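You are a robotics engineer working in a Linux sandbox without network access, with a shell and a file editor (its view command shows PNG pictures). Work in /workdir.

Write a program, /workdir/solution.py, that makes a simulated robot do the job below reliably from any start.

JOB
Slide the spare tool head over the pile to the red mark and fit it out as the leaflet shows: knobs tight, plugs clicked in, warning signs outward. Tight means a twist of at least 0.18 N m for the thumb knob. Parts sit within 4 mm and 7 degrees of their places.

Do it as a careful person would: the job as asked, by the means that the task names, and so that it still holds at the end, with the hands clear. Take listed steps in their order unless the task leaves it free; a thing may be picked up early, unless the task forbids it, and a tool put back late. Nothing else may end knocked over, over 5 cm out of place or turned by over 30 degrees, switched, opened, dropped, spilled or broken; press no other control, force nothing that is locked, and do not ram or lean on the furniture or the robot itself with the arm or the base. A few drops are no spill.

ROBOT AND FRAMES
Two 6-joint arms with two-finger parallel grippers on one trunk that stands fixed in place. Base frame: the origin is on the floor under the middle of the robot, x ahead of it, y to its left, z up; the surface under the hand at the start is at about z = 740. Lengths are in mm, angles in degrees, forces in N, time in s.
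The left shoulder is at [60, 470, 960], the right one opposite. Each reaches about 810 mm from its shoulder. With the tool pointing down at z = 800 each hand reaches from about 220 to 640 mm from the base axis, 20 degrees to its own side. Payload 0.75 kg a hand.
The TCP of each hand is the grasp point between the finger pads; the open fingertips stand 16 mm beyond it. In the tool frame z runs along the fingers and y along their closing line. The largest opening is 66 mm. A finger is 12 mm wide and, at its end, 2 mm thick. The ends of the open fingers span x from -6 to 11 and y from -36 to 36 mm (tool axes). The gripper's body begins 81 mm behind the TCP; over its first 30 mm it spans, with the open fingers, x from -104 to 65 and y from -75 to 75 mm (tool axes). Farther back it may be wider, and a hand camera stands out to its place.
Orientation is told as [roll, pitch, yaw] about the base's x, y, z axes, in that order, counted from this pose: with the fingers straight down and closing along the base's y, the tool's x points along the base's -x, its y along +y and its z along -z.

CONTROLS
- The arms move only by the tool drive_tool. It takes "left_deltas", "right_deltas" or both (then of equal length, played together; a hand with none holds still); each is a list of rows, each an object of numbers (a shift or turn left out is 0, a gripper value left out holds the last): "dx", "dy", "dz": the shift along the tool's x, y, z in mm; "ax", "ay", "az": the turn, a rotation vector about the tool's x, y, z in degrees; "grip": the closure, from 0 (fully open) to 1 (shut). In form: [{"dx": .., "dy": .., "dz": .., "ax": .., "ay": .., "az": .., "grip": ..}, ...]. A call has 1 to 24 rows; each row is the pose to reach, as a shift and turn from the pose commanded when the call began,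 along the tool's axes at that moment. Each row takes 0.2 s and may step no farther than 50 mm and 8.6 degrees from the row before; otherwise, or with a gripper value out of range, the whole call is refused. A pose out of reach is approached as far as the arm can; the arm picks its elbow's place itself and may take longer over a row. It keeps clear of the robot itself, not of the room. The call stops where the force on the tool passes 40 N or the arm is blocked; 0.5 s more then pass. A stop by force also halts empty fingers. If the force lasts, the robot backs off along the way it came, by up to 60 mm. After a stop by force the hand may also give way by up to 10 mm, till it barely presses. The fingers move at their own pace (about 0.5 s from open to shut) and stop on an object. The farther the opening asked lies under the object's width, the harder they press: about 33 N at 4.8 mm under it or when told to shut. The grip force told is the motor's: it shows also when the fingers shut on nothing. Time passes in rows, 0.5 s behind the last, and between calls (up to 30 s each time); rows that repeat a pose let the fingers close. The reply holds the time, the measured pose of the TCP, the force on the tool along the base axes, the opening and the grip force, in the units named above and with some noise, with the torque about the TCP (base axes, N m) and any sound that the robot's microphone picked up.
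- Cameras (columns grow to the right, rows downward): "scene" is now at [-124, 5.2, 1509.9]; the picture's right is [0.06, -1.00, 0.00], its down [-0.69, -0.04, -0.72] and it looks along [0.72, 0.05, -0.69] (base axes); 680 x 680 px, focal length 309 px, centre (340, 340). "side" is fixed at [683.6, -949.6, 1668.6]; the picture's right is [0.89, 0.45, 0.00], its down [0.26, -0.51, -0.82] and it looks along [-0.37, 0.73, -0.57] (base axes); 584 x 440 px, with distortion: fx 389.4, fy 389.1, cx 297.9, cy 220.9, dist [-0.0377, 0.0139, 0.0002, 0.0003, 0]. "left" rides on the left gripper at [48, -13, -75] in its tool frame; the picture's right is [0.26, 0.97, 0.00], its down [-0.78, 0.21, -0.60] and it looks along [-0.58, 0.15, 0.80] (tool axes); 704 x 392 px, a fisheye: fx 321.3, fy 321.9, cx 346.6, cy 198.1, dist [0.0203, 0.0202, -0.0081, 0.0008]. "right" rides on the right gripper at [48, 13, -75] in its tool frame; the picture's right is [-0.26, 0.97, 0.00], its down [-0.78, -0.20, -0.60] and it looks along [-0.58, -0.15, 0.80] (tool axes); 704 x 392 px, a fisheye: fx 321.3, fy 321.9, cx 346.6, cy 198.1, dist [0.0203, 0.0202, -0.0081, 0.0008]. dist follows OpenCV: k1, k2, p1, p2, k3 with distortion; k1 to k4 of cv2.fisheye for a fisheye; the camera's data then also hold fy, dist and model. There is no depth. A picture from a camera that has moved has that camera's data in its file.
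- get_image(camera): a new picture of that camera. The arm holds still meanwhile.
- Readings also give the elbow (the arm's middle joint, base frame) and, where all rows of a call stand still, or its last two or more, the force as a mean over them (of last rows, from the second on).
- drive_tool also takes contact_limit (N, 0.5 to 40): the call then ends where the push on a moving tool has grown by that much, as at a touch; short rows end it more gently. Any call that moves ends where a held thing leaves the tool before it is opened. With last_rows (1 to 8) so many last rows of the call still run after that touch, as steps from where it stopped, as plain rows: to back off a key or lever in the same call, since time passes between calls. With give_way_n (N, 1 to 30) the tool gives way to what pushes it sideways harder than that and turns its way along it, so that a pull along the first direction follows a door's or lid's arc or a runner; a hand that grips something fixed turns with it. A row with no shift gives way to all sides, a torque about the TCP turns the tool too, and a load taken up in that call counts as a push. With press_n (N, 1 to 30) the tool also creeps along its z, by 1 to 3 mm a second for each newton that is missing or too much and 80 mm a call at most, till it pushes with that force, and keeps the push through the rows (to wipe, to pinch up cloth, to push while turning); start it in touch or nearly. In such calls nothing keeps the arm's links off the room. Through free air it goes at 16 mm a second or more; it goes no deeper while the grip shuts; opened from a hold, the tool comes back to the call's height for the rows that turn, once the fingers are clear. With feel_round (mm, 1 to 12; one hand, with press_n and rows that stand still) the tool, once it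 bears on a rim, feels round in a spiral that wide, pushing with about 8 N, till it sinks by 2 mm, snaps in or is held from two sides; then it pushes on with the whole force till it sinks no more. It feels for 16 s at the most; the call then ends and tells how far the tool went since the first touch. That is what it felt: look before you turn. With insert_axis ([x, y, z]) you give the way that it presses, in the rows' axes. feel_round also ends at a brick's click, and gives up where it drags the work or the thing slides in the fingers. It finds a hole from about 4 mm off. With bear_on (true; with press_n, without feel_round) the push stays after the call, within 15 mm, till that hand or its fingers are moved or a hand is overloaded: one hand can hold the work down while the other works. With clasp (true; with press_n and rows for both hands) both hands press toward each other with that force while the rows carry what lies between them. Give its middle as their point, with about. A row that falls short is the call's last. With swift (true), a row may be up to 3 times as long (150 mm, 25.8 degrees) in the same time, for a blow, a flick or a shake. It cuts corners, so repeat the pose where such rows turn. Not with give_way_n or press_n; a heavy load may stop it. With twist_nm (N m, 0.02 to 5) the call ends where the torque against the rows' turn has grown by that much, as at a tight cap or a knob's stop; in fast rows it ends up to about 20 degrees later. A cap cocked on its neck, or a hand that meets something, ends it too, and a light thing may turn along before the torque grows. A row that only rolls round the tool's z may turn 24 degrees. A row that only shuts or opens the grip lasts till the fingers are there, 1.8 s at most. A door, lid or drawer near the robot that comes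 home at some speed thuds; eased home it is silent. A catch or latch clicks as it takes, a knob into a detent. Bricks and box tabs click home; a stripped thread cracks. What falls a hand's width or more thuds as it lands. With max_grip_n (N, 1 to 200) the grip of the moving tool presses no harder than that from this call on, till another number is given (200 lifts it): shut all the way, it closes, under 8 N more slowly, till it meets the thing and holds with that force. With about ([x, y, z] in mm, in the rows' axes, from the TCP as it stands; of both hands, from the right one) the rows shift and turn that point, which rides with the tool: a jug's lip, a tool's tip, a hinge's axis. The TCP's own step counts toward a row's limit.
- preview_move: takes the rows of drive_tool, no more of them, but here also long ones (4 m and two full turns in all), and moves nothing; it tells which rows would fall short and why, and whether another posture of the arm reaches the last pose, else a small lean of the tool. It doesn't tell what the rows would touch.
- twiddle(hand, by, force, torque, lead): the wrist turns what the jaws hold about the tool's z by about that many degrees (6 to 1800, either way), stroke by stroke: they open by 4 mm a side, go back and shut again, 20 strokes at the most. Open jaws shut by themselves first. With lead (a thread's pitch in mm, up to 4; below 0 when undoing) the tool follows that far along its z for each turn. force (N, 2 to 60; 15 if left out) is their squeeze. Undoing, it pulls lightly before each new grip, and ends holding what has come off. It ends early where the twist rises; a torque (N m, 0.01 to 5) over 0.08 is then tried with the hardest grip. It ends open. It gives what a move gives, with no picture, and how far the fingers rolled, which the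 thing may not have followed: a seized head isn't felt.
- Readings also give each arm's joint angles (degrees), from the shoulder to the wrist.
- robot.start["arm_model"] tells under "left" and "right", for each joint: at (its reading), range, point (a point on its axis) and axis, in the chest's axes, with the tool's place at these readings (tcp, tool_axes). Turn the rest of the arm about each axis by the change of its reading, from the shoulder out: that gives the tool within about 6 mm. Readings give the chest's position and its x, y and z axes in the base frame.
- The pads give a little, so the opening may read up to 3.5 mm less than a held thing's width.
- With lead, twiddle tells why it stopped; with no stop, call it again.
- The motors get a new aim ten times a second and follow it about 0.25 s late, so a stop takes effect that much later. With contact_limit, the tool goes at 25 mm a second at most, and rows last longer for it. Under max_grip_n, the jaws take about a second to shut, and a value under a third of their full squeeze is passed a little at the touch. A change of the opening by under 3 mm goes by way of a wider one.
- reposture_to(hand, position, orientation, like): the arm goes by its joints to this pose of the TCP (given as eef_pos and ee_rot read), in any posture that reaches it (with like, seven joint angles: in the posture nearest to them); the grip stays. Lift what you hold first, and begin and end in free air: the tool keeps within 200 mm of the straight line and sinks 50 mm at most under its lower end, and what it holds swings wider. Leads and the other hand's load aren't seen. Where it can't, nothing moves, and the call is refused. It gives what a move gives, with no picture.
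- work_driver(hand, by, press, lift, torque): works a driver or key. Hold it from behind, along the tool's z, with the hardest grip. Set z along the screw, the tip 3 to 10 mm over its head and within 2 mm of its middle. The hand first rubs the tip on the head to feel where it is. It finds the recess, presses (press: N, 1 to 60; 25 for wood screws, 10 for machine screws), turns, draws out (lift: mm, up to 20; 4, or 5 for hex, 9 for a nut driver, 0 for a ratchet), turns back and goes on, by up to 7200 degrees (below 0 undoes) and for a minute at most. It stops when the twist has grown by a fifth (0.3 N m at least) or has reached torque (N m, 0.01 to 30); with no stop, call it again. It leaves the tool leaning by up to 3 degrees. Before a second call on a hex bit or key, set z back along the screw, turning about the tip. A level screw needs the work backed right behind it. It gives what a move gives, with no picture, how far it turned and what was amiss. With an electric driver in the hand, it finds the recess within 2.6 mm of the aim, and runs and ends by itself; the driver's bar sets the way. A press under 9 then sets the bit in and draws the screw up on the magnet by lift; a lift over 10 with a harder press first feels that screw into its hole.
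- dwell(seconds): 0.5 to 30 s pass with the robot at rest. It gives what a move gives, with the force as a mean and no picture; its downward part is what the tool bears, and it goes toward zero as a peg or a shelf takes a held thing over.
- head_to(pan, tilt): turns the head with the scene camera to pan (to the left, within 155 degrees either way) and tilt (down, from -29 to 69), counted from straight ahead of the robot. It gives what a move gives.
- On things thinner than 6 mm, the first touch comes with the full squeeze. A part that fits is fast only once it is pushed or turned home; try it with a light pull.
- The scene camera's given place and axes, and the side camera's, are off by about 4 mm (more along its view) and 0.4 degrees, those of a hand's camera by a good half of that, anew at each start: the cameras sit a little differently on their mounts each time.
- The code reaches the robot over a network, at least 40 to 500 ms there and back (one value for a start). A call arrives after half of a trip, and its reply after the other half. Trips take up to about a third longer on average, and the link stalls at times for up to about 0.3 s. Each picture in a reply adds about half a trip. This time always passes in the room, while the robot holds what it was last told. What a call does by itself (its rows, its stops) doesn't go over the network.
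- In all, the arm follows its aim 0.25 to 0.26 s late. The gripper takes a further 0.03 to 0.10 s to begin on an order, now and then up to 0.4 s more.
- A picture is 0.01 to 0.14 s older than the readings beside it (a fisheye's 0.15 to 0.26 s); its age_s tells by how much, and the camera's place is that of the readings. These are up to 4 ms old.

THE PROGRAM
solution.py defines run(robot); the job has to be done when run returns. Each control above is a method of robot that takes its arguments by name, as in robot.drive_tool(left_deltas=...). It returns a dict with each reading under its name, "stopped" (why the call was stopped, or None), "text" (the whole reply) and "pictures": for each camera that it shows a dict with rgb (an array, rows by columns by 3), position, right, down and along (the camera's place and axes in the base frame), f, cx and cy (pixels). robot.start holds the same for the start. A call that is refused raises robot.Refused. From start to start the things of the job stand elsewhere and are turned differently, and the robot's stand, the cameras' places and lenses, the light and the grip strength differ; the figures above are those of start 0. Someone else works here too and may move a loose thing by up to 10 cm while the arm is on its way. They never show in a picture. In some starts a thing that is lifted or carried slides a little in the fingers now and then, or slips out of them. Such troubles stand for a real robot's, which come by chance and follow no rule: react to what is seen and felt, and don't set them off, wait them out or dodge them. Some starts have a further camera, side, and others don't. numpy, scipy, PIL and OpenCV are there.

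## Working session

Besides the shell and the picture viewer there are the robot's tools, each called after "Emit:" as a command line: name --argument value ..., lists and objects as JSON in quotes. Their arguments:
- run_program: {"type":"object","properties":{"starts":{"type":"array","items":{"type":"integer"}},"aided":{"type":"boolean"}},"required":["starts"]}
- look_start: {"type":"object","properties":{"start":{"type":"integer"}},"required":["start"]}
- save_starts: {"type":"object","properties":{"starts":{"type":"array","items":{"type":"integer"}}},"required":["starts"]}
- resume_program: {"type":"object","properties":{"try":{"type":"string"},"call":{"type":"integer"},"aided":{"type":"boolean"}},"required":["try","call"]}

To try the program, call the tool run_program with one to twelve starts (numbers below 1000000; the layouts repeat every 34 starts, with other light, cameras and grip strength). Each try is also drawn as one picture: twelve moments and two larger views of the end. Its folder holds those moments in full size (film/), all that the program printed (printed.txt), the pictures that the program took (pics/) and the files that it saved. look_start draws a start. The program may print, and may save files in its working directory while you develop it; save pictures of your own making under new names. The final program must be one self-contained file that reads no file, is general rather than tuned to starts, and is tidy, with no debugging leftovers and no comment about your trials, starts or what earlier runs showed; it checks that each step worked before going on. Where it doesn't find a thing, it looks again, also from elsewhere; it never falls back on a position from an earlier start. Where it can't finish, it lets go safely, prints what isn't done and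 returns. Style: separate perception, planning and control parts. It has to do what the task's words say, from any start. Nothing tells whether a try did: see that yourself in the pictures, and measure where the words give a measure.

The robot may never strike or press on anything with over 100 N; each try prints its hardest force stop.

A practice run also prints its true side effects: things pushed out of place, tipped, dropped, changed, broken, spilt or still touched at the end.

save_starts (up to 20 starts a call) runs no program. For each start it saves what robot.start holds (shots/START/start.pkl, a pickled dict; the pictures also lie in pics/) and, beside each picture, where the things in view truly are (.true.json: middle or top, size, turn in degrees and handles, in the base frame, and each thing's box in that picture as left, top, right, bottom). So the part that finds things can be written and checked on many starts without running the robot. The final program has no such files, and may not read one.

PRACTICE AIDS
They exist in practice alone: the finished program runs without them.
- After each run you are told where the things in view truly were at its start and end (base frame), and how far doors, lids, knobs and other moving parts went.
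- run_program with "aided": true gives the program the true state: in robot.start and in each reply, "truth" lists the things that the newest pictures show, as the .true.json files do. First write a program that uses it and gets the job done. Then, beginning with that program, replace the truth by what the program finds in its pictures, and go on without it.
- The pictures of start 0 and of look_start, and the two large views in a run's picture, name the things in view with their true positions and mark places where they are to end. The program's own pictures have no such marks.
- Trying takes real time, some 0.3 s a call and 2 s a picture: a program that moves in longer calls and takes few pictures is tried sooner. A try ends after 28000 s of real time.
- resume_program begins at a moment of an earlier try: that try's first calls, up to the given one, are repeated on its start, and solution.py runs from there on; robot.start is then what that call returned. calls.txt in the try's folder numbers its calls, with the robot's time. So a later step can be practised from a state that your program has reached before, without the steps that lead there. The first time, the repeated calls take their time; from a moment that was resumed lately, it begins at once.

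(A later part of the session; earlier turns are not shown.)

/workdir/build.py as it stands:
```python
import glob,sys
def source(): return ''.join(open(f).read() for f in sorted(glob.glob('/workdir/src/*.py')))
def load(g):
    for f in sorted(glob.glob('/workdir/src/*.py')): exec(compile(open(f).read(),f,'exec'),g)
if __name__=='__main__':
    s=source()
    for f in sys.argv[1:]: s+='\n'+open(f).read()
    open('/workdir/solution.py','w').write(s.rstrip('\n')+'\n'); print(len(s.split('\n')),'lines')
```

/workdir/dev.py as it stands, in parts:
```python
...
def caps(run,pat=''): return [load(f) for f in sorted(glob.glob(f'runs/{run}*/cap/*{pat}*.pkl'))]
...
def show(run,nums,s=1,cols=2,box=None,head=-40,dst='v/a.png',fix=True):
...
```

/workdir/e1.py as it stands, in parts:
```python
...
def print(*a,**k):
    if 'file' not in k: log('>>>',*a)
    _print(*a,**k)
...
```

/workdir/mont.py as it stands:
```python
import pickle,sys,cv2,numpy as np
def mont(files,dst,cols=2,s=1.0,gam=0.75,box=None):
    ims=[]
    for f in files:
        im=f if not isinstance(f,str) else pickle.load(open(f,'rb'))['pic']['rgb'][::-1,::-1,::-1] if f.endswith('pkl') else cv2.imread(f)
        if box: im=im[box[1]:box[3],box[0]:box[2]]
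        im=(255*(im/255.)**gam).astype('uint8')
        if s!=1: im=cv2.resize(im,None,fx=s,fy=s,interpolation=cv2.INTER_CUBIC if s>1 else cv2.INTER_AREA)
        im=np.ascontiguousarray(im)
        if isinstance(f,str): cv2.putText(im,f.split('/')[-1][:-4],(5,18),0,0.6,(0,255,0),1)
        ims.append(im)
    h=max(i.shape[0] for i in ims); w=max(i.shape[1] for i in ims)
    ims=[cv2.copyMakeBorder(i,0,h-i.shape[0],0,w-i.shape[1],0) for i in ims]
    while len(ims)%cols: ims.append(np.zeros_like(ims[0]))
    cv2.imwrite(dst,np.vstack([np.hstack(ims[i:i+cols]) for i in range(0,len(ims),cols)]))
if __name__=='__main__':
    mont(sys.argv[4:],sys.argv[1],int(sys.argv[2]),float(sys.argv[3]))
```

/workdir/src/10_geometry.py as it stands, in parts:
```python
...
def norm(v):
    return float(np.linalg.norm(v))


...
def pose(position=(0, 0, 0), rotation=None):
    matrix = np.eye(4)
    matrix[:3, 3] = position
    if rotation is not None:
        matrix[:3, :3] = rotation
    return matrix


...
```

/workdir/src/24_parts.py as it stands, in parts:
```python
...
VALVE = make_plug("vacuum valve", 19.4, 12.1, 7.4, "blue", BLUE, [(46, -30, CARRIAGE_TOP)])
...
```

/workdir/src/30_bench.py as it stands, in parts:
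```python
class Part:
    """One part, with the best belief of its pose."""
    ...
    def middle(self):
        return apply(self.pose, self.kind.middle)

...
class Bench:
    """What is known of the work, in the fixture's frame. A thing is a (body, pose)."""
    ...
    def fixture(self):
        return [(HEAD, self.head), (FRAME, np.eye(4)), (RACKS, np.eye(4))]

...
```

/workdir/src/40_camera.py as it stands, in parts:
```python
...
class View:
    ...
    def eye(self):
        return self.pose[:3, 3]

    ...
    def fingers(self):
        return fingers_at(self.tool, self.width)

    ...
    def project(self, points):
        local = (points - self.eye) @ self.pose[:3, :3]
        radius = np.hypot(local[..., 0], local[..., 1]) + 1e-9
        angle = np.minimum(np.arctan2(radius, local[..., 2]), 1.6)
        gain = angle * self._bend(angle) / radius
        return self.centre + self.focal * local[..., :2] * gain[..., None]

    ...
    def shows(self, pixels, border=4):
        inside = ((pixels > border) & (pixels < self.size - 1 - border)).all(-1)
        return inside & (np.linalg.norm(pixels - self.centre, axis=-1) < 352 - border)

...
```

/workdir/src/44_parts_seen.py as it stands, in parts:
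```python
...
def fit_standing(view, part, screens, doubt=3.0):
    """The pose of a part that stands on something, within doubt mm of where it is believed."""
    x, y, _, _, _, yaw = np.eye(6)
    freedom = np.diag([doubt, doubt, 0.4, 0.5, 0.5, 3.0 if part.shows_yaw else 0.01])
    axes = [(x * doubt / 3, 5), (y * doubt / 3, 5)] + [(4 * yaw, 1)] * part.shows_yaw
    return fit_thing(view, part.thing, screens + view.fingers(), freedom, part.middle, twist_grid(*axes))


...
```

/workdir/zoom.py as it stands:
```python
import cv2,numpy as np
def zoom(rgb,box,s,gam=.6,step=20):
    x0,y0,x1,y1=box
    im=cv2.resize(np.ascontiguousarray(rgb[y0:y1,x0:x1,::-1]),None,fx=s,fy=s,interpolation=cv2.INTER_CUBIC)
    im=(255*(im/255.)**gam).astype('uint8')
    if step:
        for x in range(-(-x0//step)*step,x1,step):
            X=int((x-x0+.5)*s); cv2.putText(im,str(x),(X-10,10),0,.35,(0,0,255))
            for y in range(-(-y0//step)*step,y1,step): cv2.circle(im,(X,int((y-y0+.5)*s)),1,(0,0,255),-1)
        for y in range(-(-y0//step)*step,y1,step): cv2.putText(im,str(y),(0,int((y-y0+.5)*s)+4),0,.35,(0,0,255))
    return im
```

```bash
cd /workdir && grep -n -A8 "== vv" runs/032_start16/log.txt | cut -c1-200 | head -30; echo; grep -n -A6 "== fs 0 left 2" runs/032_start2/log.txt | cut -c1-160 | head -60; echo; grep -A5 "== bn 0" runs/032_start14/log.txt | cut -c1-160; dmesg 2>/dev/null | tail -3; cat /sys/fs/cgroup/memory.events /sys/fs/cgroup/memory.max /sys/fs/cgroup/memory.peak 2>/dev/null
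```

```text
203:== vv 0 left 1 g 12 60/-60 60/-30 cost 7.8 t 1090.9
204-   [105] pre [0.3 0.2 -0.7 -0.3 -0.2 -0.0] 0.81 114 cam None
205-   [106] pre [1.0 1.0 0.1 -0.0 0.0 -0.0] 0.09 101 cam None
206->>> Trying again: the vacuum valve is not where it was.
207-== searched 3 109 1126.8 rg[5 -310 0] rg[5 -400 0] sg[76 -356 0] bn[-102 129 0] bn[99 270 0] vv[213 283 12]L missing []
208-== bn 1 left 1 g 25 30/-0 30/-40 cost 2.7 t 1126.8
209-   [110] pre [0.7 -0.4 0.5 0.0 0.1 -0.0] 0.56 75 cam None
210-   [111] pre [-2.2 0.1 -0.1 0.4 -0.0 -0.0] 0.47 68 cam None
211-   [112] held [-3.0 -0.3 -2.1 -0.0 6.8 0.1] 0.81 94 cam None w 14.3

173:== fs 0 left 2 g 7 22/23 10/-60 cost 5.4 t 1026.3
174-   [88] pre [-3.7 -0.5 -0.0 0.0 0.1 -0.0] 0.67 28 cam None
175-   [89] pre [0.0 0.0 0.0 0.0 0.0 0.0] 0.0 0 cam None
176->>> Trying again: the forwarding sucker is not where it was.
177-== searched 3 92 1080.0 rg[5 -310 0] rg[5 -400 0] sg[75 -355 0] bn[-144 485 0] bn[150 350 0] vv[-185 312 0] fs[124 159 0] missing []
178:== fs 0 left 2 g 39 22/13 10/-60 cost 7.0 t 1080.0
179-   [93] pre [-0.5 0.4 -0.0 -0.0 0.1 -0.0] 0.55 39 cam None
180-   [94] pre [0.0 0.0 0.0 0.0 0.0 0.0] 0.0 0 cam (0.55, 62)
181->>> Trying again: the forwarding sucker is not where it was.
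182-== searched 3 97 1128.2 rg[5 -310 0] rg[5 -400 0] sg[75 -355 0] bn[-144 485 0] bn[150 350 0] vv[-185 312 0] fs[125 159 0] missing []
183:== fs 0 left 2 g 6 20/20 0/-60 cost 6.5 t 1128.2
184-   [98] pre [-0.9 0.6 0.1 -0.3 0.0 -0.0] 0.48 79 cam None
185-   [99] pre [0.2 -0.3 -0.0 -0.0 0.0 -0.0] 0.62 16 cam None
186->>> Trying again: the forwarding sucker was missed by the fingers.
187-== searched 3 102 1191.8 rg[5 -310 0] rg[5 -400 0] sg[75 -355 0] bn[-144 485 0] bn[150 350 0] vv[-185 312 0] fs[125 158 0] missing []
188:== fs 0 left 2 g 23 22/13 10/-60 cost 7.2 t 1191.8
189-   [103] pre [-0.8 0.9 -0.0 0.0 0.1 0.0] 0.69 24 cam None
190-   [104] pre [0.0 0.0 0.0 0.0 0.0 0.0] 0.0 0 cam None
191->>> Trying again: the forwarding sucker is not where it was.
192-== searched 3 107 1251.1 rg[5 -310 0] rg[5 -400 0] sg[75 -355 0] bn[-144 485 0] bn[150 350 0] vv[-185 312 0] fs[125 158 0] missing []
193:== fs 0 left 2 g 22 20/20 0/-60 cost 7.8 t 1251.1
194-   [108] pre [-0.6 0.8 -0.0 -0.2 -0.0 0.0] 0.51 82 cam None
195-   [109] pre [0.1 0.1 0.0 -0.1 0.1 0.0] 0.64 28 cam None
196-   [110] held [-0.9 -0.1 -1.1 1.3 -0.9 0.1] 0.69 85 cam None w 21.6
197-   [111] held [8.7 0.5 -6.5 1.1 -5.2 0.5] 0.29 65 cam None w 21.6
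198-   [112] held [2.1 0.2 -4.8 1.8 6.7 0.0] 0.35 78 cam None w 21.6
199-   [113] held [0.1 -0.1 -0.3 -0.3 0.2 -0.0] 0.65 133 cam 0.6 w 21.6

== bn 0 left 1 g 55 10/-0 10/-50 cost 8.7 t 1337.2
   [114] pre [0.0 0.0 0.0 0.0 0.0 0.0] 0.0 0 cam (0.65, 72)
>>> Trying again: the blower nozzle is not where it was.
== searched 3 117 1390.8 rg[5 -401 0] rg[5 -310 0] sg[76 -356 0] bn[129 124 0] missing []
== bn 0 left 1 g 22 10/-0 0/-50 cost 9.3 t 1390.8
   [118] pre [0.2 -0.6 0.0 0.0 -0.1 -0.0] 0.94 36 cam None
   [119] pre [0.0 0.0 0.0 0.0 0.0 0.0] 0.0 0 cam None
>>> Trying again: the blower nozzle is not where it was.
== searched 3 122 1441.9 rg[5 -401 0] rg[5 -310 0] sg[76 -356 0] bn[129 124 0] missing []
== bn 0 left 1 g 38 10/-0 0/-50 cost 9.9 t 1441.9
   [123] pre [0.5 -0.5 0.0 0.0 -0.1 -0.0] 0.94 36 cam None
   [124] pre [0.0 0.0 0.0 0.0 0.0 0.0] 0.0 0 cam None
>>> Trying again: the blower nozzle is not where it was.
== searched 3 127 1494.9 rg[5 -401 0] rg[5 -310 0] sg[76 -356 0] bn[130 124 0] missing []
== bn 0 left 1 g 6 0/180 0/-50 cost 10.5 t 1494.9
   [128] pre [-0.8 -0.3 -0.0 -0.2 0.2 -0.0] 0.8 90 cam (0.62, 203)
   [129] pre [-0.4 0.3 -0.1 -0.1 0.3 0.0] 0.77 100 cam None
   [130] held [0.1 -0.2 -0.2 0.5 -0.5 0.0] 0.75 77 cam 0.6 w 14.6
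   [131] held [0.2 -0.1 -0.4 -0.2 -0.0 -0.0] 0.71 79 cam 0.74 w 14.6
   settle [0.0 0.0 26.7] [-1.1 -0.0 -0.2]
```

```bash
cd /workdir && cat src/44_parts_seen.py src/46_search.py dev.py
```

```text
# =============================================================================
# Perception: the pose of a part that is roughly known
# =============================================================================

def fit_thing(view, thing, screens, freedom, pivot, trials=()):
    """Fit a body's pose to the view, starting also from the likeliest of some trial twists.

    Returns the pose and its fit.
    """
    body, where = thing
    starts = [where]
    points, tangents = visible_edges(view, [thing], screens)
    if len(trials) and len(points) >= 8:
        motions = np.array([nudged(np.eye(4), twist, pivot) for twist in trials])
        turns = np.swapaxes(motions[:, :3, :3], 1, 2)
        pixels, normals = edge_normals(view, points @ turns + motions[:, None, :3, 3], tangents @ turns)
        scores = edge_agreement(view, pixels, normals, 1.2).mean(1)
        while len(starts) < 4:
            best = scores.argmax()
            starts.append(motions[best] @ where)
            scores[np.linalg.norm(pixels - pixels[best], axis=2).mean(1) < 4] = -1
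    found = []
    for start in starts:
        for reaches in ((4, 3, 2), (2, 1.5, 1.5)):
            fit = fit_edges(view, *visible_edges(view, [(body, start)], screens), pivot, freedom, reaches)
            start = fit.motion @ start
        found.append((start, fit))
    merits = [fit.support * min(1.0, fit.count / 60) + 0.06 * (k == 0) for k, (_, fit) in enumerate(found)]
    return found[int(np.argmax(merits))]


def twist_grid(*axes):
    """All sums of steps along some twists, each given as (twist of one step, steps either way)."""
    ranges = [[k * np.asarray(twist, float) for k in range(-count, count + 1)] for twist, count in axes]
    return np.array([sum(steps) for steps in itertools.product(*ranges)])


def fit_standing(view, part, screens, doubt=3.0):
    """The pose of a part that stands on something, within doubt mm of where it is believed."""
    x, y, _, _, _, yaw = np.eye(6)
    freedom = np.diag([doubt, doubt, 0.4, 0.5, 0.5, 3.0 if part.shows_yaw else 0.01])
    axes = [(x * doubt / 3, 5), (y * doubt / 3, 5)] + [(4 * yaw, 1)] * part.shows_yaw
    return fit_thing(view, part.thing, screens + view.fingers(), freedom, part.middle, twist_grid(*axes))


def fit_held(view, kind, hold, screens):
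    """The pose in the tool's frame of a part between the fingers, which may have slid or swung."""
    tool = view.tool
    axes = np.kron(np.eye(2), tool[:3, :3])
    freedom = axes @ np.diag([2, 0.5, 2, 2, 5, 2])
    for slide, swing in ((3, 3), (7, 9)):
        trials = twist_grid((1.2 * axes[:, 0], slide), (1.5 * axes[:, 2], slide), (3 * axes[:, 4], swing))
        where, fit = fit_thing(view, (kind.body, tool @ hold), screens + view.fingers(), freedom,
                               apply(tool, PINCH), trials)
        if fit.support > 0.5:
            break
    return inverse(tool) @ where, fit


def fit_seated(view, part, screens):
    """The pose of a part in or over its seat."""
    _, _, z, _, _, yaw = np.eye(6)
    freedom = np.diag([0.6, 0.6, 4, 2, 2, 0.01 if part.kind.round else 3.0])
    axes = [(1.5 * z, 8)] + [(4 * yaw, 2)] * (not part.kind.round)
    pivot = apply(part.pose, part.kind.tip)
    return fit_thing(view, part.thing, screens + view.fingers(), freedom, pivot, twist_grid(*axes))


# =============================================================================
# Perception: finding the fixture, the leaflet and the parts
# =============================================================================

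def red_spots(view):
    """The middles of the largest red patches, as pixels."""
    red, green, blue = np.moveaxis(view.tone, -1, 0)
    mask = (red - np.maximum(green, blue) > 0.5) & (green - blue < 0.25)
    _, _, sizes, middles = cv2.connectedComponentsWithStats(mask.astype(np.uint8))
    areas = sizes[1:, cv2.CC_STAT_AREA]
    return [middles[1 + i] for i in np.argsort(-areas)[:3] if areas[i] > 80]


def find_fixture(view, calibration, joints, yaw):
    """Start a calibration by the head's red handle, with the fixture turned by about yaw."""
    for pixel in red_spots(view):
        calibration.start_from(np.eye(4))
        view.pose = calibration.camera(joints)
        handle = view.on_level(pixel, TABLE_TOP + HANDLE[2])
        calibration.start_from(pose(HANDLE) @ inverse(pose(handle, rot_z(yaw))))
        view.pose = calibration.camera(joints)
        fit = fit_camera(view, Bench(calibration.base).fixture(), [], calibration.doubt(joints))
        if fit and fit.count > 200:
            calibration.learn(joints, view.pose, fit.covariance)
            return True
    return False


def best(options):
    """Of some (score, pose), the one with the highest score."""
    return max(options, key=lambda option: option[0])


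class Survey:
    """Several views of the table, searched together for parts that are not known yet."""

    SPACING, LIKELY, SURE = 4.0, 0.27, 0.45
    TO_TINT = np.float32([[1 / 3, 1 / 3, 1 / 3], [1, -1, 0], [0.5, 0.5, -1]])

    def __init__(self, bench):
        self.things, self.views = bench.things(), []        # things: what may hide a part
        self.ground, self.grounded = bench.ground(self.SPACING), bench.grounded

    def add(self, view):
        view.depth = depth_image(view, self.things + view.fingers())
        table = self.ground[::5, ::5].reshape(-1, 3)
        pixels, weights = self._see(view, table[(table[:, 2] == 0) & (table[:, 0] < 150)])
        if (weights > 0).sum() > 10:
            table_tone = np.median(sample(view.tone, pixels[weights > 0]), 0)
            view.tint = (view.tone - table_tone) @ self.TO_TINT.T
            self.views.append(view)

    @staticmethod
    def _see(view, points):
        """The points' pixels, and how well the view shows each: from 0 to 1."""
        pixels, distance = view.project(points), np.linalg.norm(points - view.eye, axis=-1)
        free = view.shows(pixels, 6) & (sample(view.depth, pixels)[..., 0] > distance - 3)
        return pixels, free * ((560 - distance) / 250).clip(0, 1)

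    def spots(self, kind, height):
        """Points at a height over the ground at which the views agree on a patch of the kind's colour."""
        points, total, weight = self.ground + height * UP, 0.0, 0.3
        for view in self.views:
            pixels, weights = self._see(view, points)
            likeness = np.exp(-0.5 * (((view.tint - kind.tint[0]) / kind.tint[1]) ** 2).sum(2)).astype(np.float32)
            patch = cv2.GaussianBlur(likeness, (0, 0), 2.5) - 0.8 * cv2.blur(likeness, (61, 61))
            total, weight = total + weights * sample(patch, pixels)[..., 0], weight + weights
        score = cv2.GaussianBlur(total / weight, (0, 0), 1.0)
        peaks = (score == cv2.dilate(score, np.ones((9, 9)))) & (score > 0.05)
        return points[peaks][np.argsort(-score[peaks])]

    def match(self, thing, reach, step, blur, most=5):
        """Shift a body over the table to where its edges agree best with the views: (score, pose)."""
        body, where = thing
        steps = np.arange(-reach, reach + 0.1, step)
        shifts = np.stack(np.meshgrid(steps, steps), -1).reshape(-1, 2)
        outline = apply(where, body.corners[::max(1, len(body.corners) // 12)])
        total, weight = np.zeros(len(shifts)), 60.0
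        for view in sorted(self.views, key=lambda view: -self._see(view, outline)[1].sum())[:most]:
            points, tangents = visible_edges(view, [thing])
            weights = self._see(view, points)[1] if len(points) else np.zeros(0)
            if weights.any():
                points, tangents, weights = (array[weights > 0] for array in (points, tangents, weights))
                pixels, normals = edge_normals(view, points, tangents)
                flow = np.stack([view.project(points + axis) - pixels for axis in np.eye(3)[:2]])
                total += edge_agreement(view, pixels + np.tensordot(shifts, flow, 1), normals, blur) @ weights
                weight += weights.sum()
        return total.max() / weight, shifted(where, (*shifts[total.argmax()], 0))

    def place(self, kind, rest, spot):
        """The best pose of a part that rests in some way with its bulk near a spot: (score, pose)."""
        def turned(where, yaw):
            where = nudged(where, vec(0, 0, 0, 0, 0, yaw), apply(where, kind.bulk))
            skin = apply(where, kind.skin)
            foot = skin[skin[:, 2] < skin[:, 2].min() + 0.2].mean(0, keepdims=True)
            return kind.body, shifted(where, (self.grounded(foot) - foot)[0])

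        where = shifted(rest, spot - apply(rest, kind.bulk))
        if kind.round and rest[2, 2] > 0.9:
            return self.match((kind.body, self.match((kind.body, where), 10, 2, 1.5)[1]), 2, 0.5, 0.8)
        _, where = best(self.match(turned(where, yaw), 14, 2, 2.0, 3) for yaw in range(0, 360, 15))
        _, where = best(self.match(turned(where, yaw), 3, 1, 1.2) for yaw in (-10, -5, 0, 5, 10))
        return best(self.match(turned(where, yaw), 1.5, 0.5, 0.8) for yaw in (-2, 0, 2))

    def leaflet(self):
        """The leaflet's pose, behind the fixture, or None."""
        _, where = best(self.match((LEAFLET, pose((x, y, 0), rot_z(yaw))), 20, 4, 2.5, 4)
                        for x in (140, 180, 220) for y in (-140, -100, -60, -20) for yaw in range(-16, 17, 4))
        for reach, step, blur, yaws in ((8, 2, 2.0, (-3, -1.5, 0, 1.5, 3)), (2, 1, 1.0, (-1, -0.5, 0, 0.5, 1))):
            score, where = best(self.match((LEAFLET, where @ pose(rotation=rot_z(yaw))), reach, step, blur, 8)
                                for yaw in yaws)
        return where if score > 0.15 else None

    def find(self, kind, count, known, lying=False):
        """The poses of up to count parts of a kind that do not coincide with known things."""
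        def vacant(point, things):
            return all(body.distance(apply(inverse(where), [point]))[0] > 3 for body, where in things)

        def chosen(least):
            things = []
            for score, where in sorted(options, key=lambda option: -option[0]):
                if score > least and vacant(apply(where, kind.bulk), things + others):
                    things.append((kind.body, where))
            return [where for _, where in things[:count]]

        others = [thing for thing in known if thing[0] is not RACKS]
        options = [self.match((kind.body, slot @ pose(rotation=rot_z(yaw))), 3, 0.5, 0.8)
                   for slot in kind.slots for yaw in (0, 180)]
        for rest in kind.rests[1:] if lying else kind.rests[:1]:
            spots = (spot for spot in self.spots(kind, apply(rest, kind.bulk)[2]) if vacant(spot, known))
            for spot in itertools.islice(spots, 30 if kind.round and not lying else 6):
                if len(chosen(self.SURE)) < count:
                    options.append(self.place(kind, rest, spot))
        return chosen(self.LIKELY)
import build,pickle,os,sys,time,glob,json
build.load(globals())
from zoom import zoom
from mont import mont
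np.set_printoptions(suppress=True,precision=2,linewidth=170)
R0=np.diag([-1.,1,-1])
def cap(f):
    d=pickle.load(open(f,'rb')); v=View(d['pic']); v.state=d['state']; v.side=d['side']; v.truth=d.get('truth'); v.width=v.state[v.side+'_width']
    v.rtool=pose(v.state[v.side+'_eef_pos'],Rotation.from_euler('xyz',v.state[v.side+'_ee_rot'],degrees=True).as_matrix()@R0)
    v.mount=inverse(v.rtool)@v.read_pose; v.name=os.path.basename(f)[:-4]
    return v
def overlay(v,sets,box=(0,0,704,392),s=2,gam=.7,flip=True,step=0):
    box=[int(b) for b in box]; box=[max(box[0],0),max(box[1],0),min(box[2],704),min(box[3],392)]
    im=zoom(v.rgb,box,s,gam,step)
    for P,c in zip(sets,[(0,255,0),(255,0,255),(0,0,255),(255,255,0),(0,255,255)]*9):
        for u in (v.project(P) if P.shape[-1]==3 else P): cv2.circle(im,tuple(((u-box[:2]+.5)*s*16-8).astype(int)),int(12 if s<3 else 16 if s<5 else 28),c,-1,cv2.LINE_AA,4)
    return np.ascontiguousarray(im[::-1,::-1]) if flip else im
def around(v,P,m=15):
    u=v.project(P); return (*(u.min(0)-m),*(u.max(0)+m))
def sheet(ims,dst='v/a.png',cols=2): mont(ims,dst,cols,1,1)
def load(f):
    d=pickle.load(open(f,'rb')); P=d['pose']
    v=View(dict(rgb=d['rgb'],f=d['focal'][0],fy=d['focal'][1],cx=d['centre'][0],cy=d['centre'][1],dist=d['warp'],right=P[:3,0],down=P[:3,1],along=P[:3,2],position=P[:3,3]),d['width']); v.mount=d['mount']; v.d=d; v.name=os.path.basename(f)[:-4]; return v
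def caps(run,pat=''): return [load(f) for f in sorted(glob.glob(f'runs/{run}*/cap/*{pat}*.pkl'))]
BYNAME={k.name:k for k in KINDS}
def show(run,nums,s=1,cols=2,box=None,head=-40,dst='v/a.png',fix=True):
    ims=[]
    for v in caps(run):
        if int(v.name[:3]) not in nums: continue
        sets=[np.zeros((0,3))]*2
        th=[(BYNAME[v.d['kind']].body,v.d['where'])] if 'kind' in v.d else []
        if fix: sets=[visible_edges(v,[(HEAD,pose((0,head,0)))],v.fingers()+th)[0],visible_edges(v,[(FRAME,np.eye(4)),(RACKS,np.eye(4))],v.fingers()+th+[(HEAD,pose((0,head,0)))])[0]]
        if th: sets.append(visible_edges(v,th,v.fingers())[0])
        im=overlay(v,sets,box or (0,0,704,392),s=s); cv2.putText(im,v.name,(5,18),0,.6,(0,255,255),2); ims.append(im)
    sheet(ims,dst,cols)
```

```bash
cd /workdir && python -c "
from dev import *
show('032_start16',[105,106,107,108],dst='v/a.png')
show('032_start2',[88,89,98,99],dst='v/b.png')
"; tail -8 runs/032_start19/log.txt | cut -c1-250
```

```text
   [96] pre [-0.3 -0.7 0.2 -0.1 -0.0 -0.0] 0.58 175 cam (0.64, 155)
   [97] pre [0.0 -0.1 0.4 -0.2 -0.0 -0.0] 0.74 190 cam (0.72, 122)
   [98] held [0.1 -0.1 -1.0 0.5 -0.3 -0.2] 0.69 159 cam 0.68 w 21.4
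   ! left 1177.5 ['stopped in row 10 (left hand): the held thing left the tool; the commanded pose is now the measured one']
>>> Trying again: the forwarding sucker slipped out of the left hand.
== searched 21 119 1353.8 rg[5 -310 0] rg[5 -400 0] sg[76 -356 0] bn[-210 403 0] bn[100 448 0] vv[-200 310 0] missing ['fs']
>>> Not done: 1 x forwarding sucker not fitted; 1 x vacuum valve not fitted; 2 x blower nozzle not fitted; 1 x sucker guard not fitted; 2 x rear guide not fitted.
real time 1159 robot 1360.8
```

View /workdir/v/a.png

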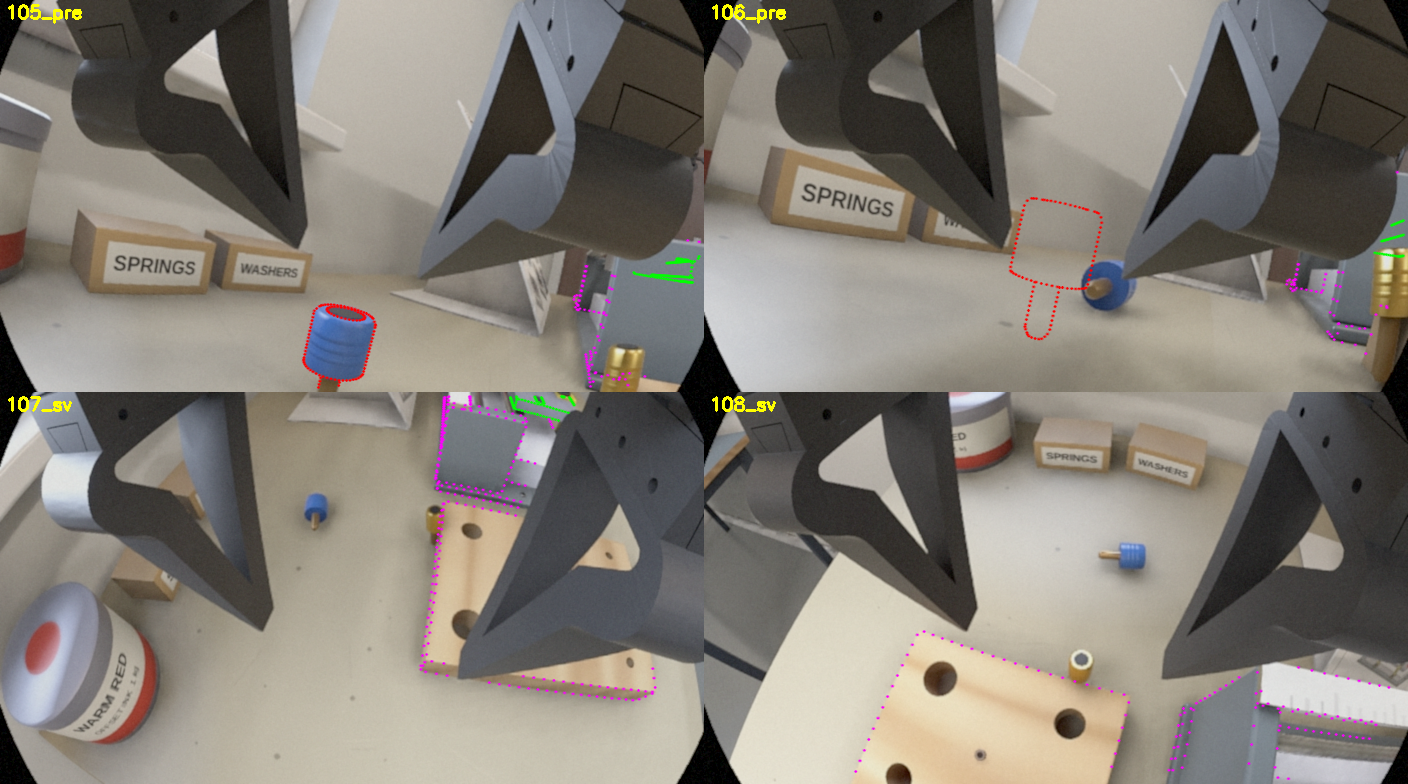

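View /workdir/v/b.png

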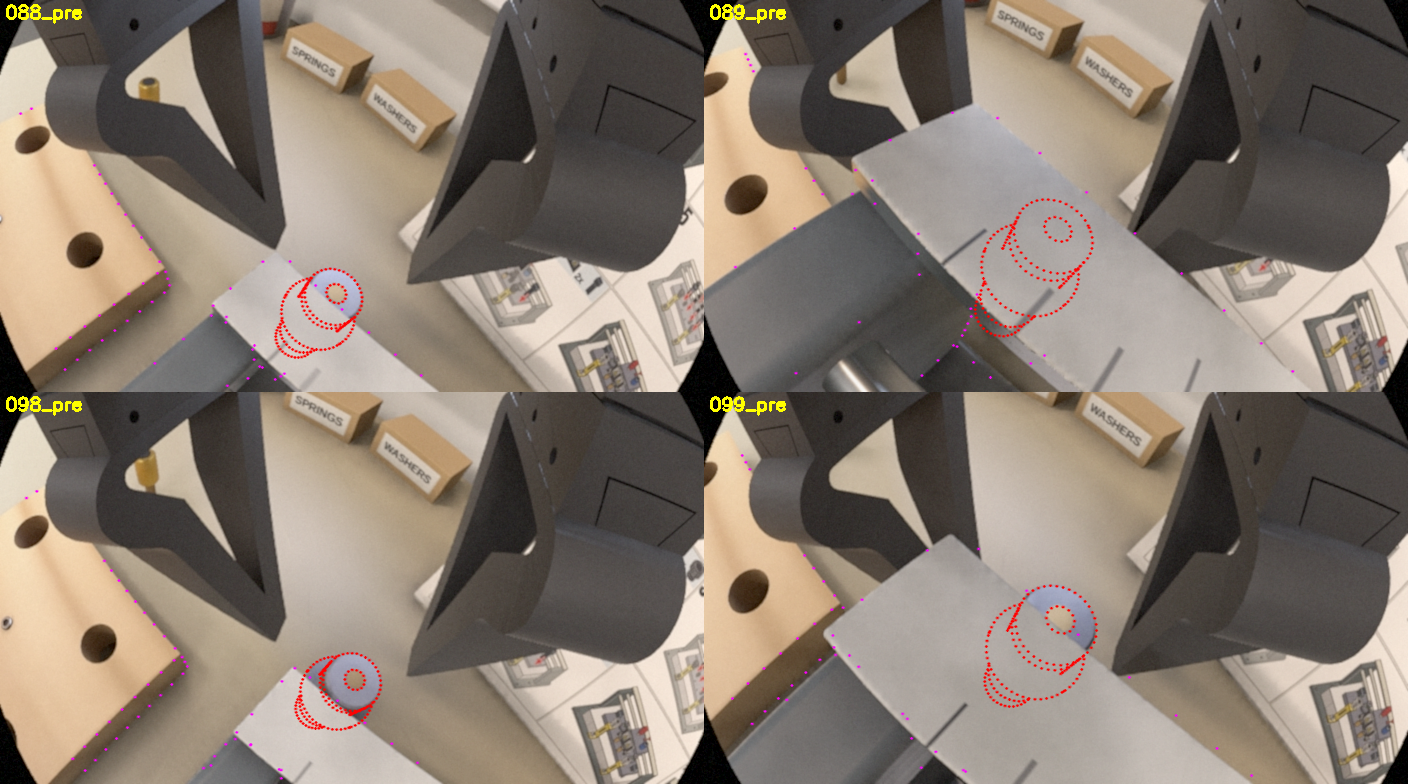

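```bash
cd /workdir && grep -A5 "== vv" runs/032_start8/log.txt | cut -c1-200 | head; grep "== searched" runs/032_start8/log.txt | head -1 | cut -c1-400;  grep "== searched" runs/032_start16/log.txt | head -1| cut -c1-400; awk '$2>1090 && $2<1112' runs/032_start16/calls.txt; python -c "
from dev import *
show('032_start2',[109,110,111,112],dst='v/b.png')
"; ls runs/032_start16/ runs/032_start16/film
```

```text
== vv 0 right 1 g 24 20/50 20/30 cost 1.5 t 1303.7
   [107] pre [-0.8 0.5 0.0 -0.0 -0.0 0.0] 0.01 116 cam (0.65, 287)
>>> Trying again: the vacuum valve is not where it was.
== searched 3 110 1332.0 rg[5 -400 0] rg[5 -310 0] sg[76 -356 0] bn[-174 -96 0] bn[-134 110 0] vv[-228 158 12]L missing []
== vv 0 right 1 g 28 30/-48 60/100 cost 7.0 t 1332.0
   [111] pre [-0.2 -0.4 -0.1 0.1 0.1 -0.0] 0.81 109 cam None
   [112] pre [0.3 0.4 -0.1 -0.2 -0.2 -0.0] 0.85 108 cam None
   [113] held [0.2 0.3 -0.7 -0.1 -2.0 -0.8] 0.71 88 cam None w 22.4
   [114] held [0.2 0.0 -0.3 -0.1 0.7 0.1] 0.72 89 cam 0.63 w 22.4
   [115] held [-0.1 -0.1 0.1 -0.0 0.0 0.2] 0.71 88 cam 0.62 w 22.4
== searched 26 26 134.0 rg[5 -400 0] rg[5 -310 0] sg[76 -356 0] bn[-174 -96 0] bn[-134 110 0] vv[-145 66 0] fs[124 458 0] fs[-193 126 0] ls[-85 473 0] ls[137 362 0] tk[164 -179 0] tk[79 -236 0] ss[-162 -163 0] ss[-171 -348 0] missing []
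== searched 26 26 110.4 rg[5 -310 0] rg[5 -400 0] sg[76 -356 0] bn[-102 129 0] bn[99 270 0] vv[206 322 0] fs[-72 494 0] fs[210 372 0] ls[-188 238 0] ls[-185 402 0] tk[-169 -270 0] tk[-178 -196 0] ss[-192 32 0] ss[12 -234 0] missing []
543 1090.9 s drive_tool
544 1091.4 s get_image
545 1098.4 s drive_tool
546 1099.8 s drive_tool
547 1104.8 s drive_tool
548 1105.2 s get_image
549 1107.5 s drive_tool
550 1107.9 s get_image
551 1109.6 s drive_tool
552 1111.5 s drive_tool
runs/032_start16/:
calls.txt
cap
film
film.png
log.txt
pics
printed.txt
solution.py

runs/032_start16/film:
00_0s.png
01_37s.png
02_83s.png
03_143s.png
04_217s.png
05_312s.png
06_394s.png
07_557s.png
08_766s.png
09_945s.png
10_1105s.png
11_1269s.png
```

View /workdir/v/b.png

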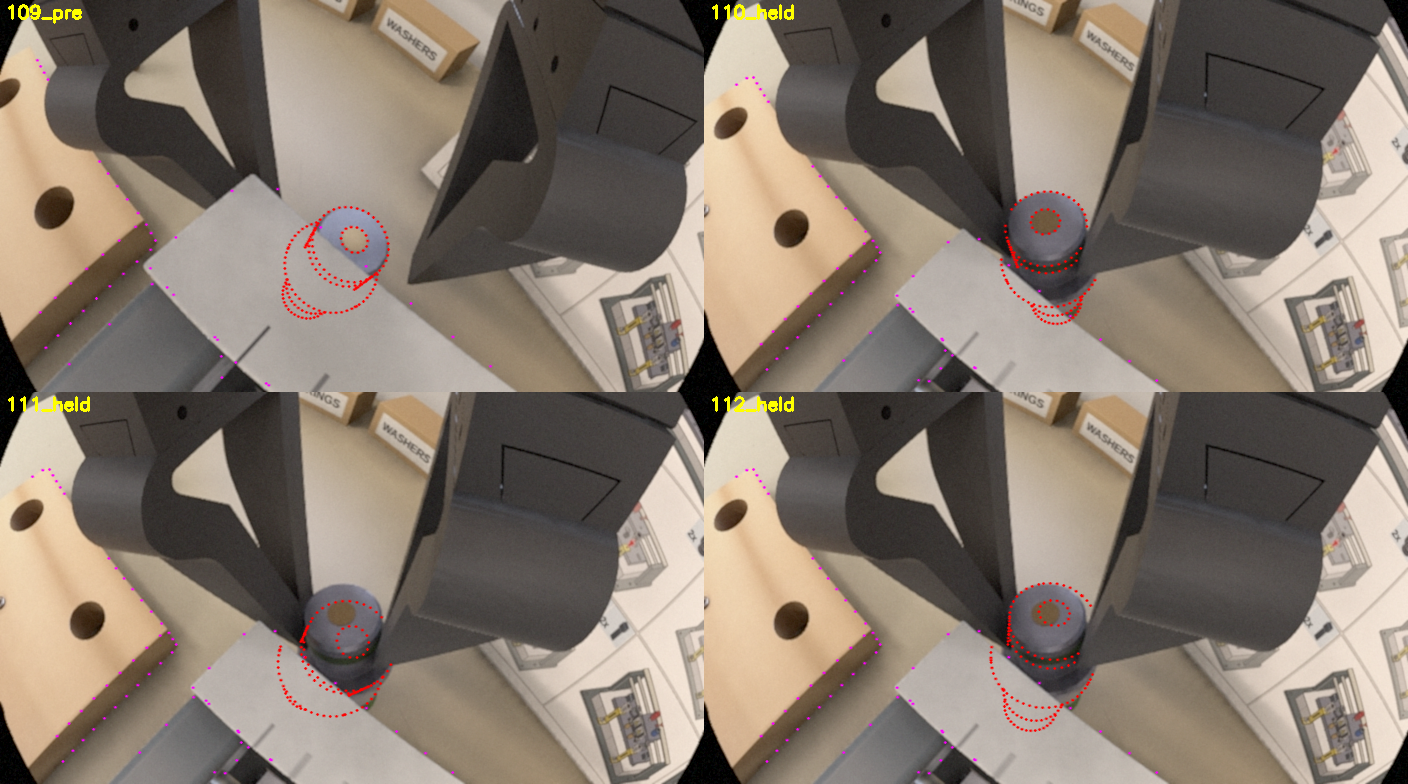

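```bash
cd /workdir && cat > k1.py <<'EOF'
from dev import *
run,x,y=sys.argv[1],float(sys.argv[2]),float(sys.argv[3])
p=Part(VALVE,pose((x,y,0)))
for v in caps(run):
    if v.shows(v.project(p.middle[None]),10)[0] and norm(v.eye-p.middle)<450:
        w,f=fit_standing(v,p,v.fingers()+Bench(np.eye(4)).fixture()); print(v.name,round(f.support,2),f.count,end=' | ')
EOF
python k1.py 032_start8 -145 66; grep -n "^==" runs/032_start8/log.txt | cut -c1-80 | sed -n 1,18p
```

```text
001_sv 0.83 110 | 002_sv 0.84 110 | 003_sv 0.91 116 | 004_sv 0.79 119 | 006_sv 0.86 114 | 008_sv 0.75 127 | 010_sv 0.9 85 | 014_sv 0.11 110 | 017_sv 0.0 0 | 019_sv 0.9 110 | 024_sv 0.9 110 | 027_pre 0.78 136 | 028_pre 0.76 137 | 029_held 0.78 136 | 037_held 0.61 116 | 038_held 0.88 117 | 039_seated 0.92 113 | 041_pre 0.0 0 | 042_held 0.0 0 | 046_seated 0.44 118 | 047_seated 0.43 118 | 048_seated 0.45 118 | 049_seated 0.41 123 | 050_seated 0.45 123 | 051_seated 0.48 123 | 052_seated 0.5 123 | 053_seated 0.49 123 | 059_held 0.77 130 | 060_held 0.79 132 | 061_seated 0.76 127 | 062_seated 0.0 0 | 063_seated 0.0 0 | 064_seated 0.0 0 | 065_seated 0.0 0 | 066_seated 0.0 0 | 067_seated 0.0 0 | 068_seated 0.0 0 | 069_seated 0.0 0 | 073_held 0.0 0 | 083_held 0.8 40 | 090_pre 0.91 116 | 091_pre 0.87 124 | 092_held 0.88 116 | 100_held 0.86 42 | 107_pre 0.01 116 | 108_sv 0.01 82 | 109_sv 0.0 124 | 110_sv 0.06 99 | 111_pre 0.02 114 | 113_held 0.0 78 | 118_pre 0.0 0 | 119_pre 0.0 0 | 120_held 0.0 0 | 121_held 0.01 83 | 122_held 0.01 76 | 124_pre 0.01 92 | 125_pre 0.06 116 | 126_held 0.01 84 | 136_held 0.0 129 | 137_held 0.0 129 | 138_seated 0.0 126 | 4:== searched 26 26 134.0 rg[5 -400 0] rg[5 -310 0] sg[76 -356 0] bn[-174 -96 0]
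5:== slide right 20/40 t 134.0
7:== ss 0 right 1 g 7 10/95 10/-0 cost 2.5 t 183.4
17:== square 0 right 1 20/-0 t 226.5
20:== ss 1 right 1 g 22 0/22 0/180 cost 3.0 t 244.1
31:== tk 1 right 1 g 9 30/90 30/40 cost 1.6 t 293.4
41:== tighten right 0 304.0 t 360.6
80:== tk 0 right 1 g 6 10/-40 0/30 cost 6.9 t 613.1
92:== tighten right 0 304.0 t 669.2
132:== ls 0 left 2 g 7 10/-30 10/-60 cost 0.3 t 918.9
137:== ls 1 right 1 g 7 10/60 10/10 cost 0.6 t 967.4
150:== ls 0 left 2 g 9 30/-30 30/-60 cost 0.5 t 1038.9
155:== ls 0 right 1 g 8 20/60 20/30 cost 0.3 t 1080.6
168:== fs 0 right 1 g 6 0/40 0/20 cost 0.7 t 1136.5
182:== fs 1 left 2 g 8 20/-20 20/-70 cost 0.2 t 1197.9
187:== fs 1 right 1 g 7 10/60 10/30 cost 0.4 t 1246.7
200:== vv 0 right 1 g 24 20/50 20/30 cost 1.5 t 1303.7
203:== searched 3 110 1332.0 rg[5 -400 0] rg[5 -310 0] sg[76 -356 0] bn[-174 -96
```

```bash
cd /workdir && sed -n 168,202p runs/032_start8/log.txt | cut -c1-150; python -c "
from dev import *
show('032_start8',[100,101,103,104,105,107],dst='v/a.png',fix=False)
"
```

```text
== fs 0 right 1 g 6 0/40 0/20 cost 0.7 t 1136.5
   [90] pre [-0.0 -0.1 0.4 -0.0 0.0 0.0] 0.63 163 cam (0.63, 285)
   [91] pre [-0.3 -0.0 0.7 -0.0 0.1 0.0] 0.73 169 cam (0.67, 149)
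   [92] held [-0.0 0.1 -0.7 -0.5 -0.0 -0.0] 0.64 137 cam 0.67 w 21.6
   [93] held [-0.1 -0.0 0.3 0.1 0.0 0.0] 0.56 137 cam 0.66 w 21.6
   settle [0.0 0.0 49.8] [0.2 -0.1 0.2]
   settle [0.0 0.0 49.8] [0.2 -0.0 0.5]
   tip to [0.0 0.0 41.8] [0.0 -0.5 41.5] [3.3, 1.5, 5.1]
   [94] held [0.3 0.1 -0.8 -0.0 -0.2 -0.0] 0.61 118 cam 0.68 w 21.6
   tip to [-0.3 -0.5 27.6] [-0.7 -1.2 27.5] [2.1, 3.9, 4.1]
   tip to [-0.3 -0.5 12.5] [-0.3 -1.0 10.7] [3.3, 2.7, 5.4]
   tip to [-0.3 -0.5 0.0] [-0.3 -1.1 -0.3] [5.1, 2.6, 8.6]
   [95] seated fs [0.1 -0.0 -7.1 0.4 1.8 0.0] z 46.1 0.46 89 cam 0.66
   [96] seated fs [-0.0 -0.1 -0.5 0.9 -0.6 0.0] z 52.7 0.6 113 cam 0.72
== fs 1 left 2 g 8 20/-20 20/-70 cost 0.2 t 1197.9
   [97] pre [-0.4 0.1 0.5 -0.0 -0.1 -0.0] 0.65 174 cam None
   [98] pre [-0.1 -0.0 1.1 -0.0 -0.2 0.0] 0.71 191 cam None
   [99] held [-0.6 -0.1 -1.3 -0.3 -0.4 0.1] 0.7 159 cam None w 21.4
   [100] held [-0.1 -0.0 0.2 0.0 0.2 -0.0] 0.63 158 cam 0.55 w 21.4
== fs 1 right 1 g 7 10/60 10/30 cost 0.4 t 1246.7
   [101] pre [0.4 0.4 0.5 0.0 -0.1 0.0] 0.73 173 cam (0.55, 240)
   [102] pre [0.0 -0.1 0.6 0.0 -0.1 -0.0] 0.69 181 cam (0.46, 105)
   [103] held [0.0 0.2 -0.6 0.5 0.2 -0.1] 0.65 147 cam 0.54 w 21.6
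   [104] held [0.0 0.1 -0.2 0.1 0.0 -0.0] 0.6 147 cam 0.68 w 21.6
   settle [0.0 0.0 49.8] [0.7 -0.3 -1.8]
   settle [0.0 0.0 49.8] [0.6 0.1 1.0]
   tip to [0.0 0.0 41.8] [-0.3 -0.6 41.9] [3.3, 3.3, 5.0]
   [105] held [0.0 0.0 -0.0 -0.0 0.0 0.0] 0.57 127 cam 0.71 w 21.6
   tip to [-0.5 -0.4 27.1] [0.3 -0.5 28.3] [1.5, 2.8, 5.2]
   tip to [-0.5 -0.4 13.3] [-0.8 -0.9 14.4] [3.6, 3.1, 4.0]
   tip to [-0.5 -0.4 0.0] [0.0 -0.8 0.6] [2.1, 2.7, 5.6]
   [106] seated fs [-0.1 -0.3 -0.9 0.4 -0.4 0.0] z 52.3 0.57 96 cam 0.73
== vv 0 right 1 g 24 20/50 20/30 cost 1.5 t 1303.7
   [107] pre [-0.8 0.5 0.0 -0.0 -0.0 0.0] 0.01 116 cam (0.65, 287)
>>> Trying again: the vacuum valve is not where it was.
```

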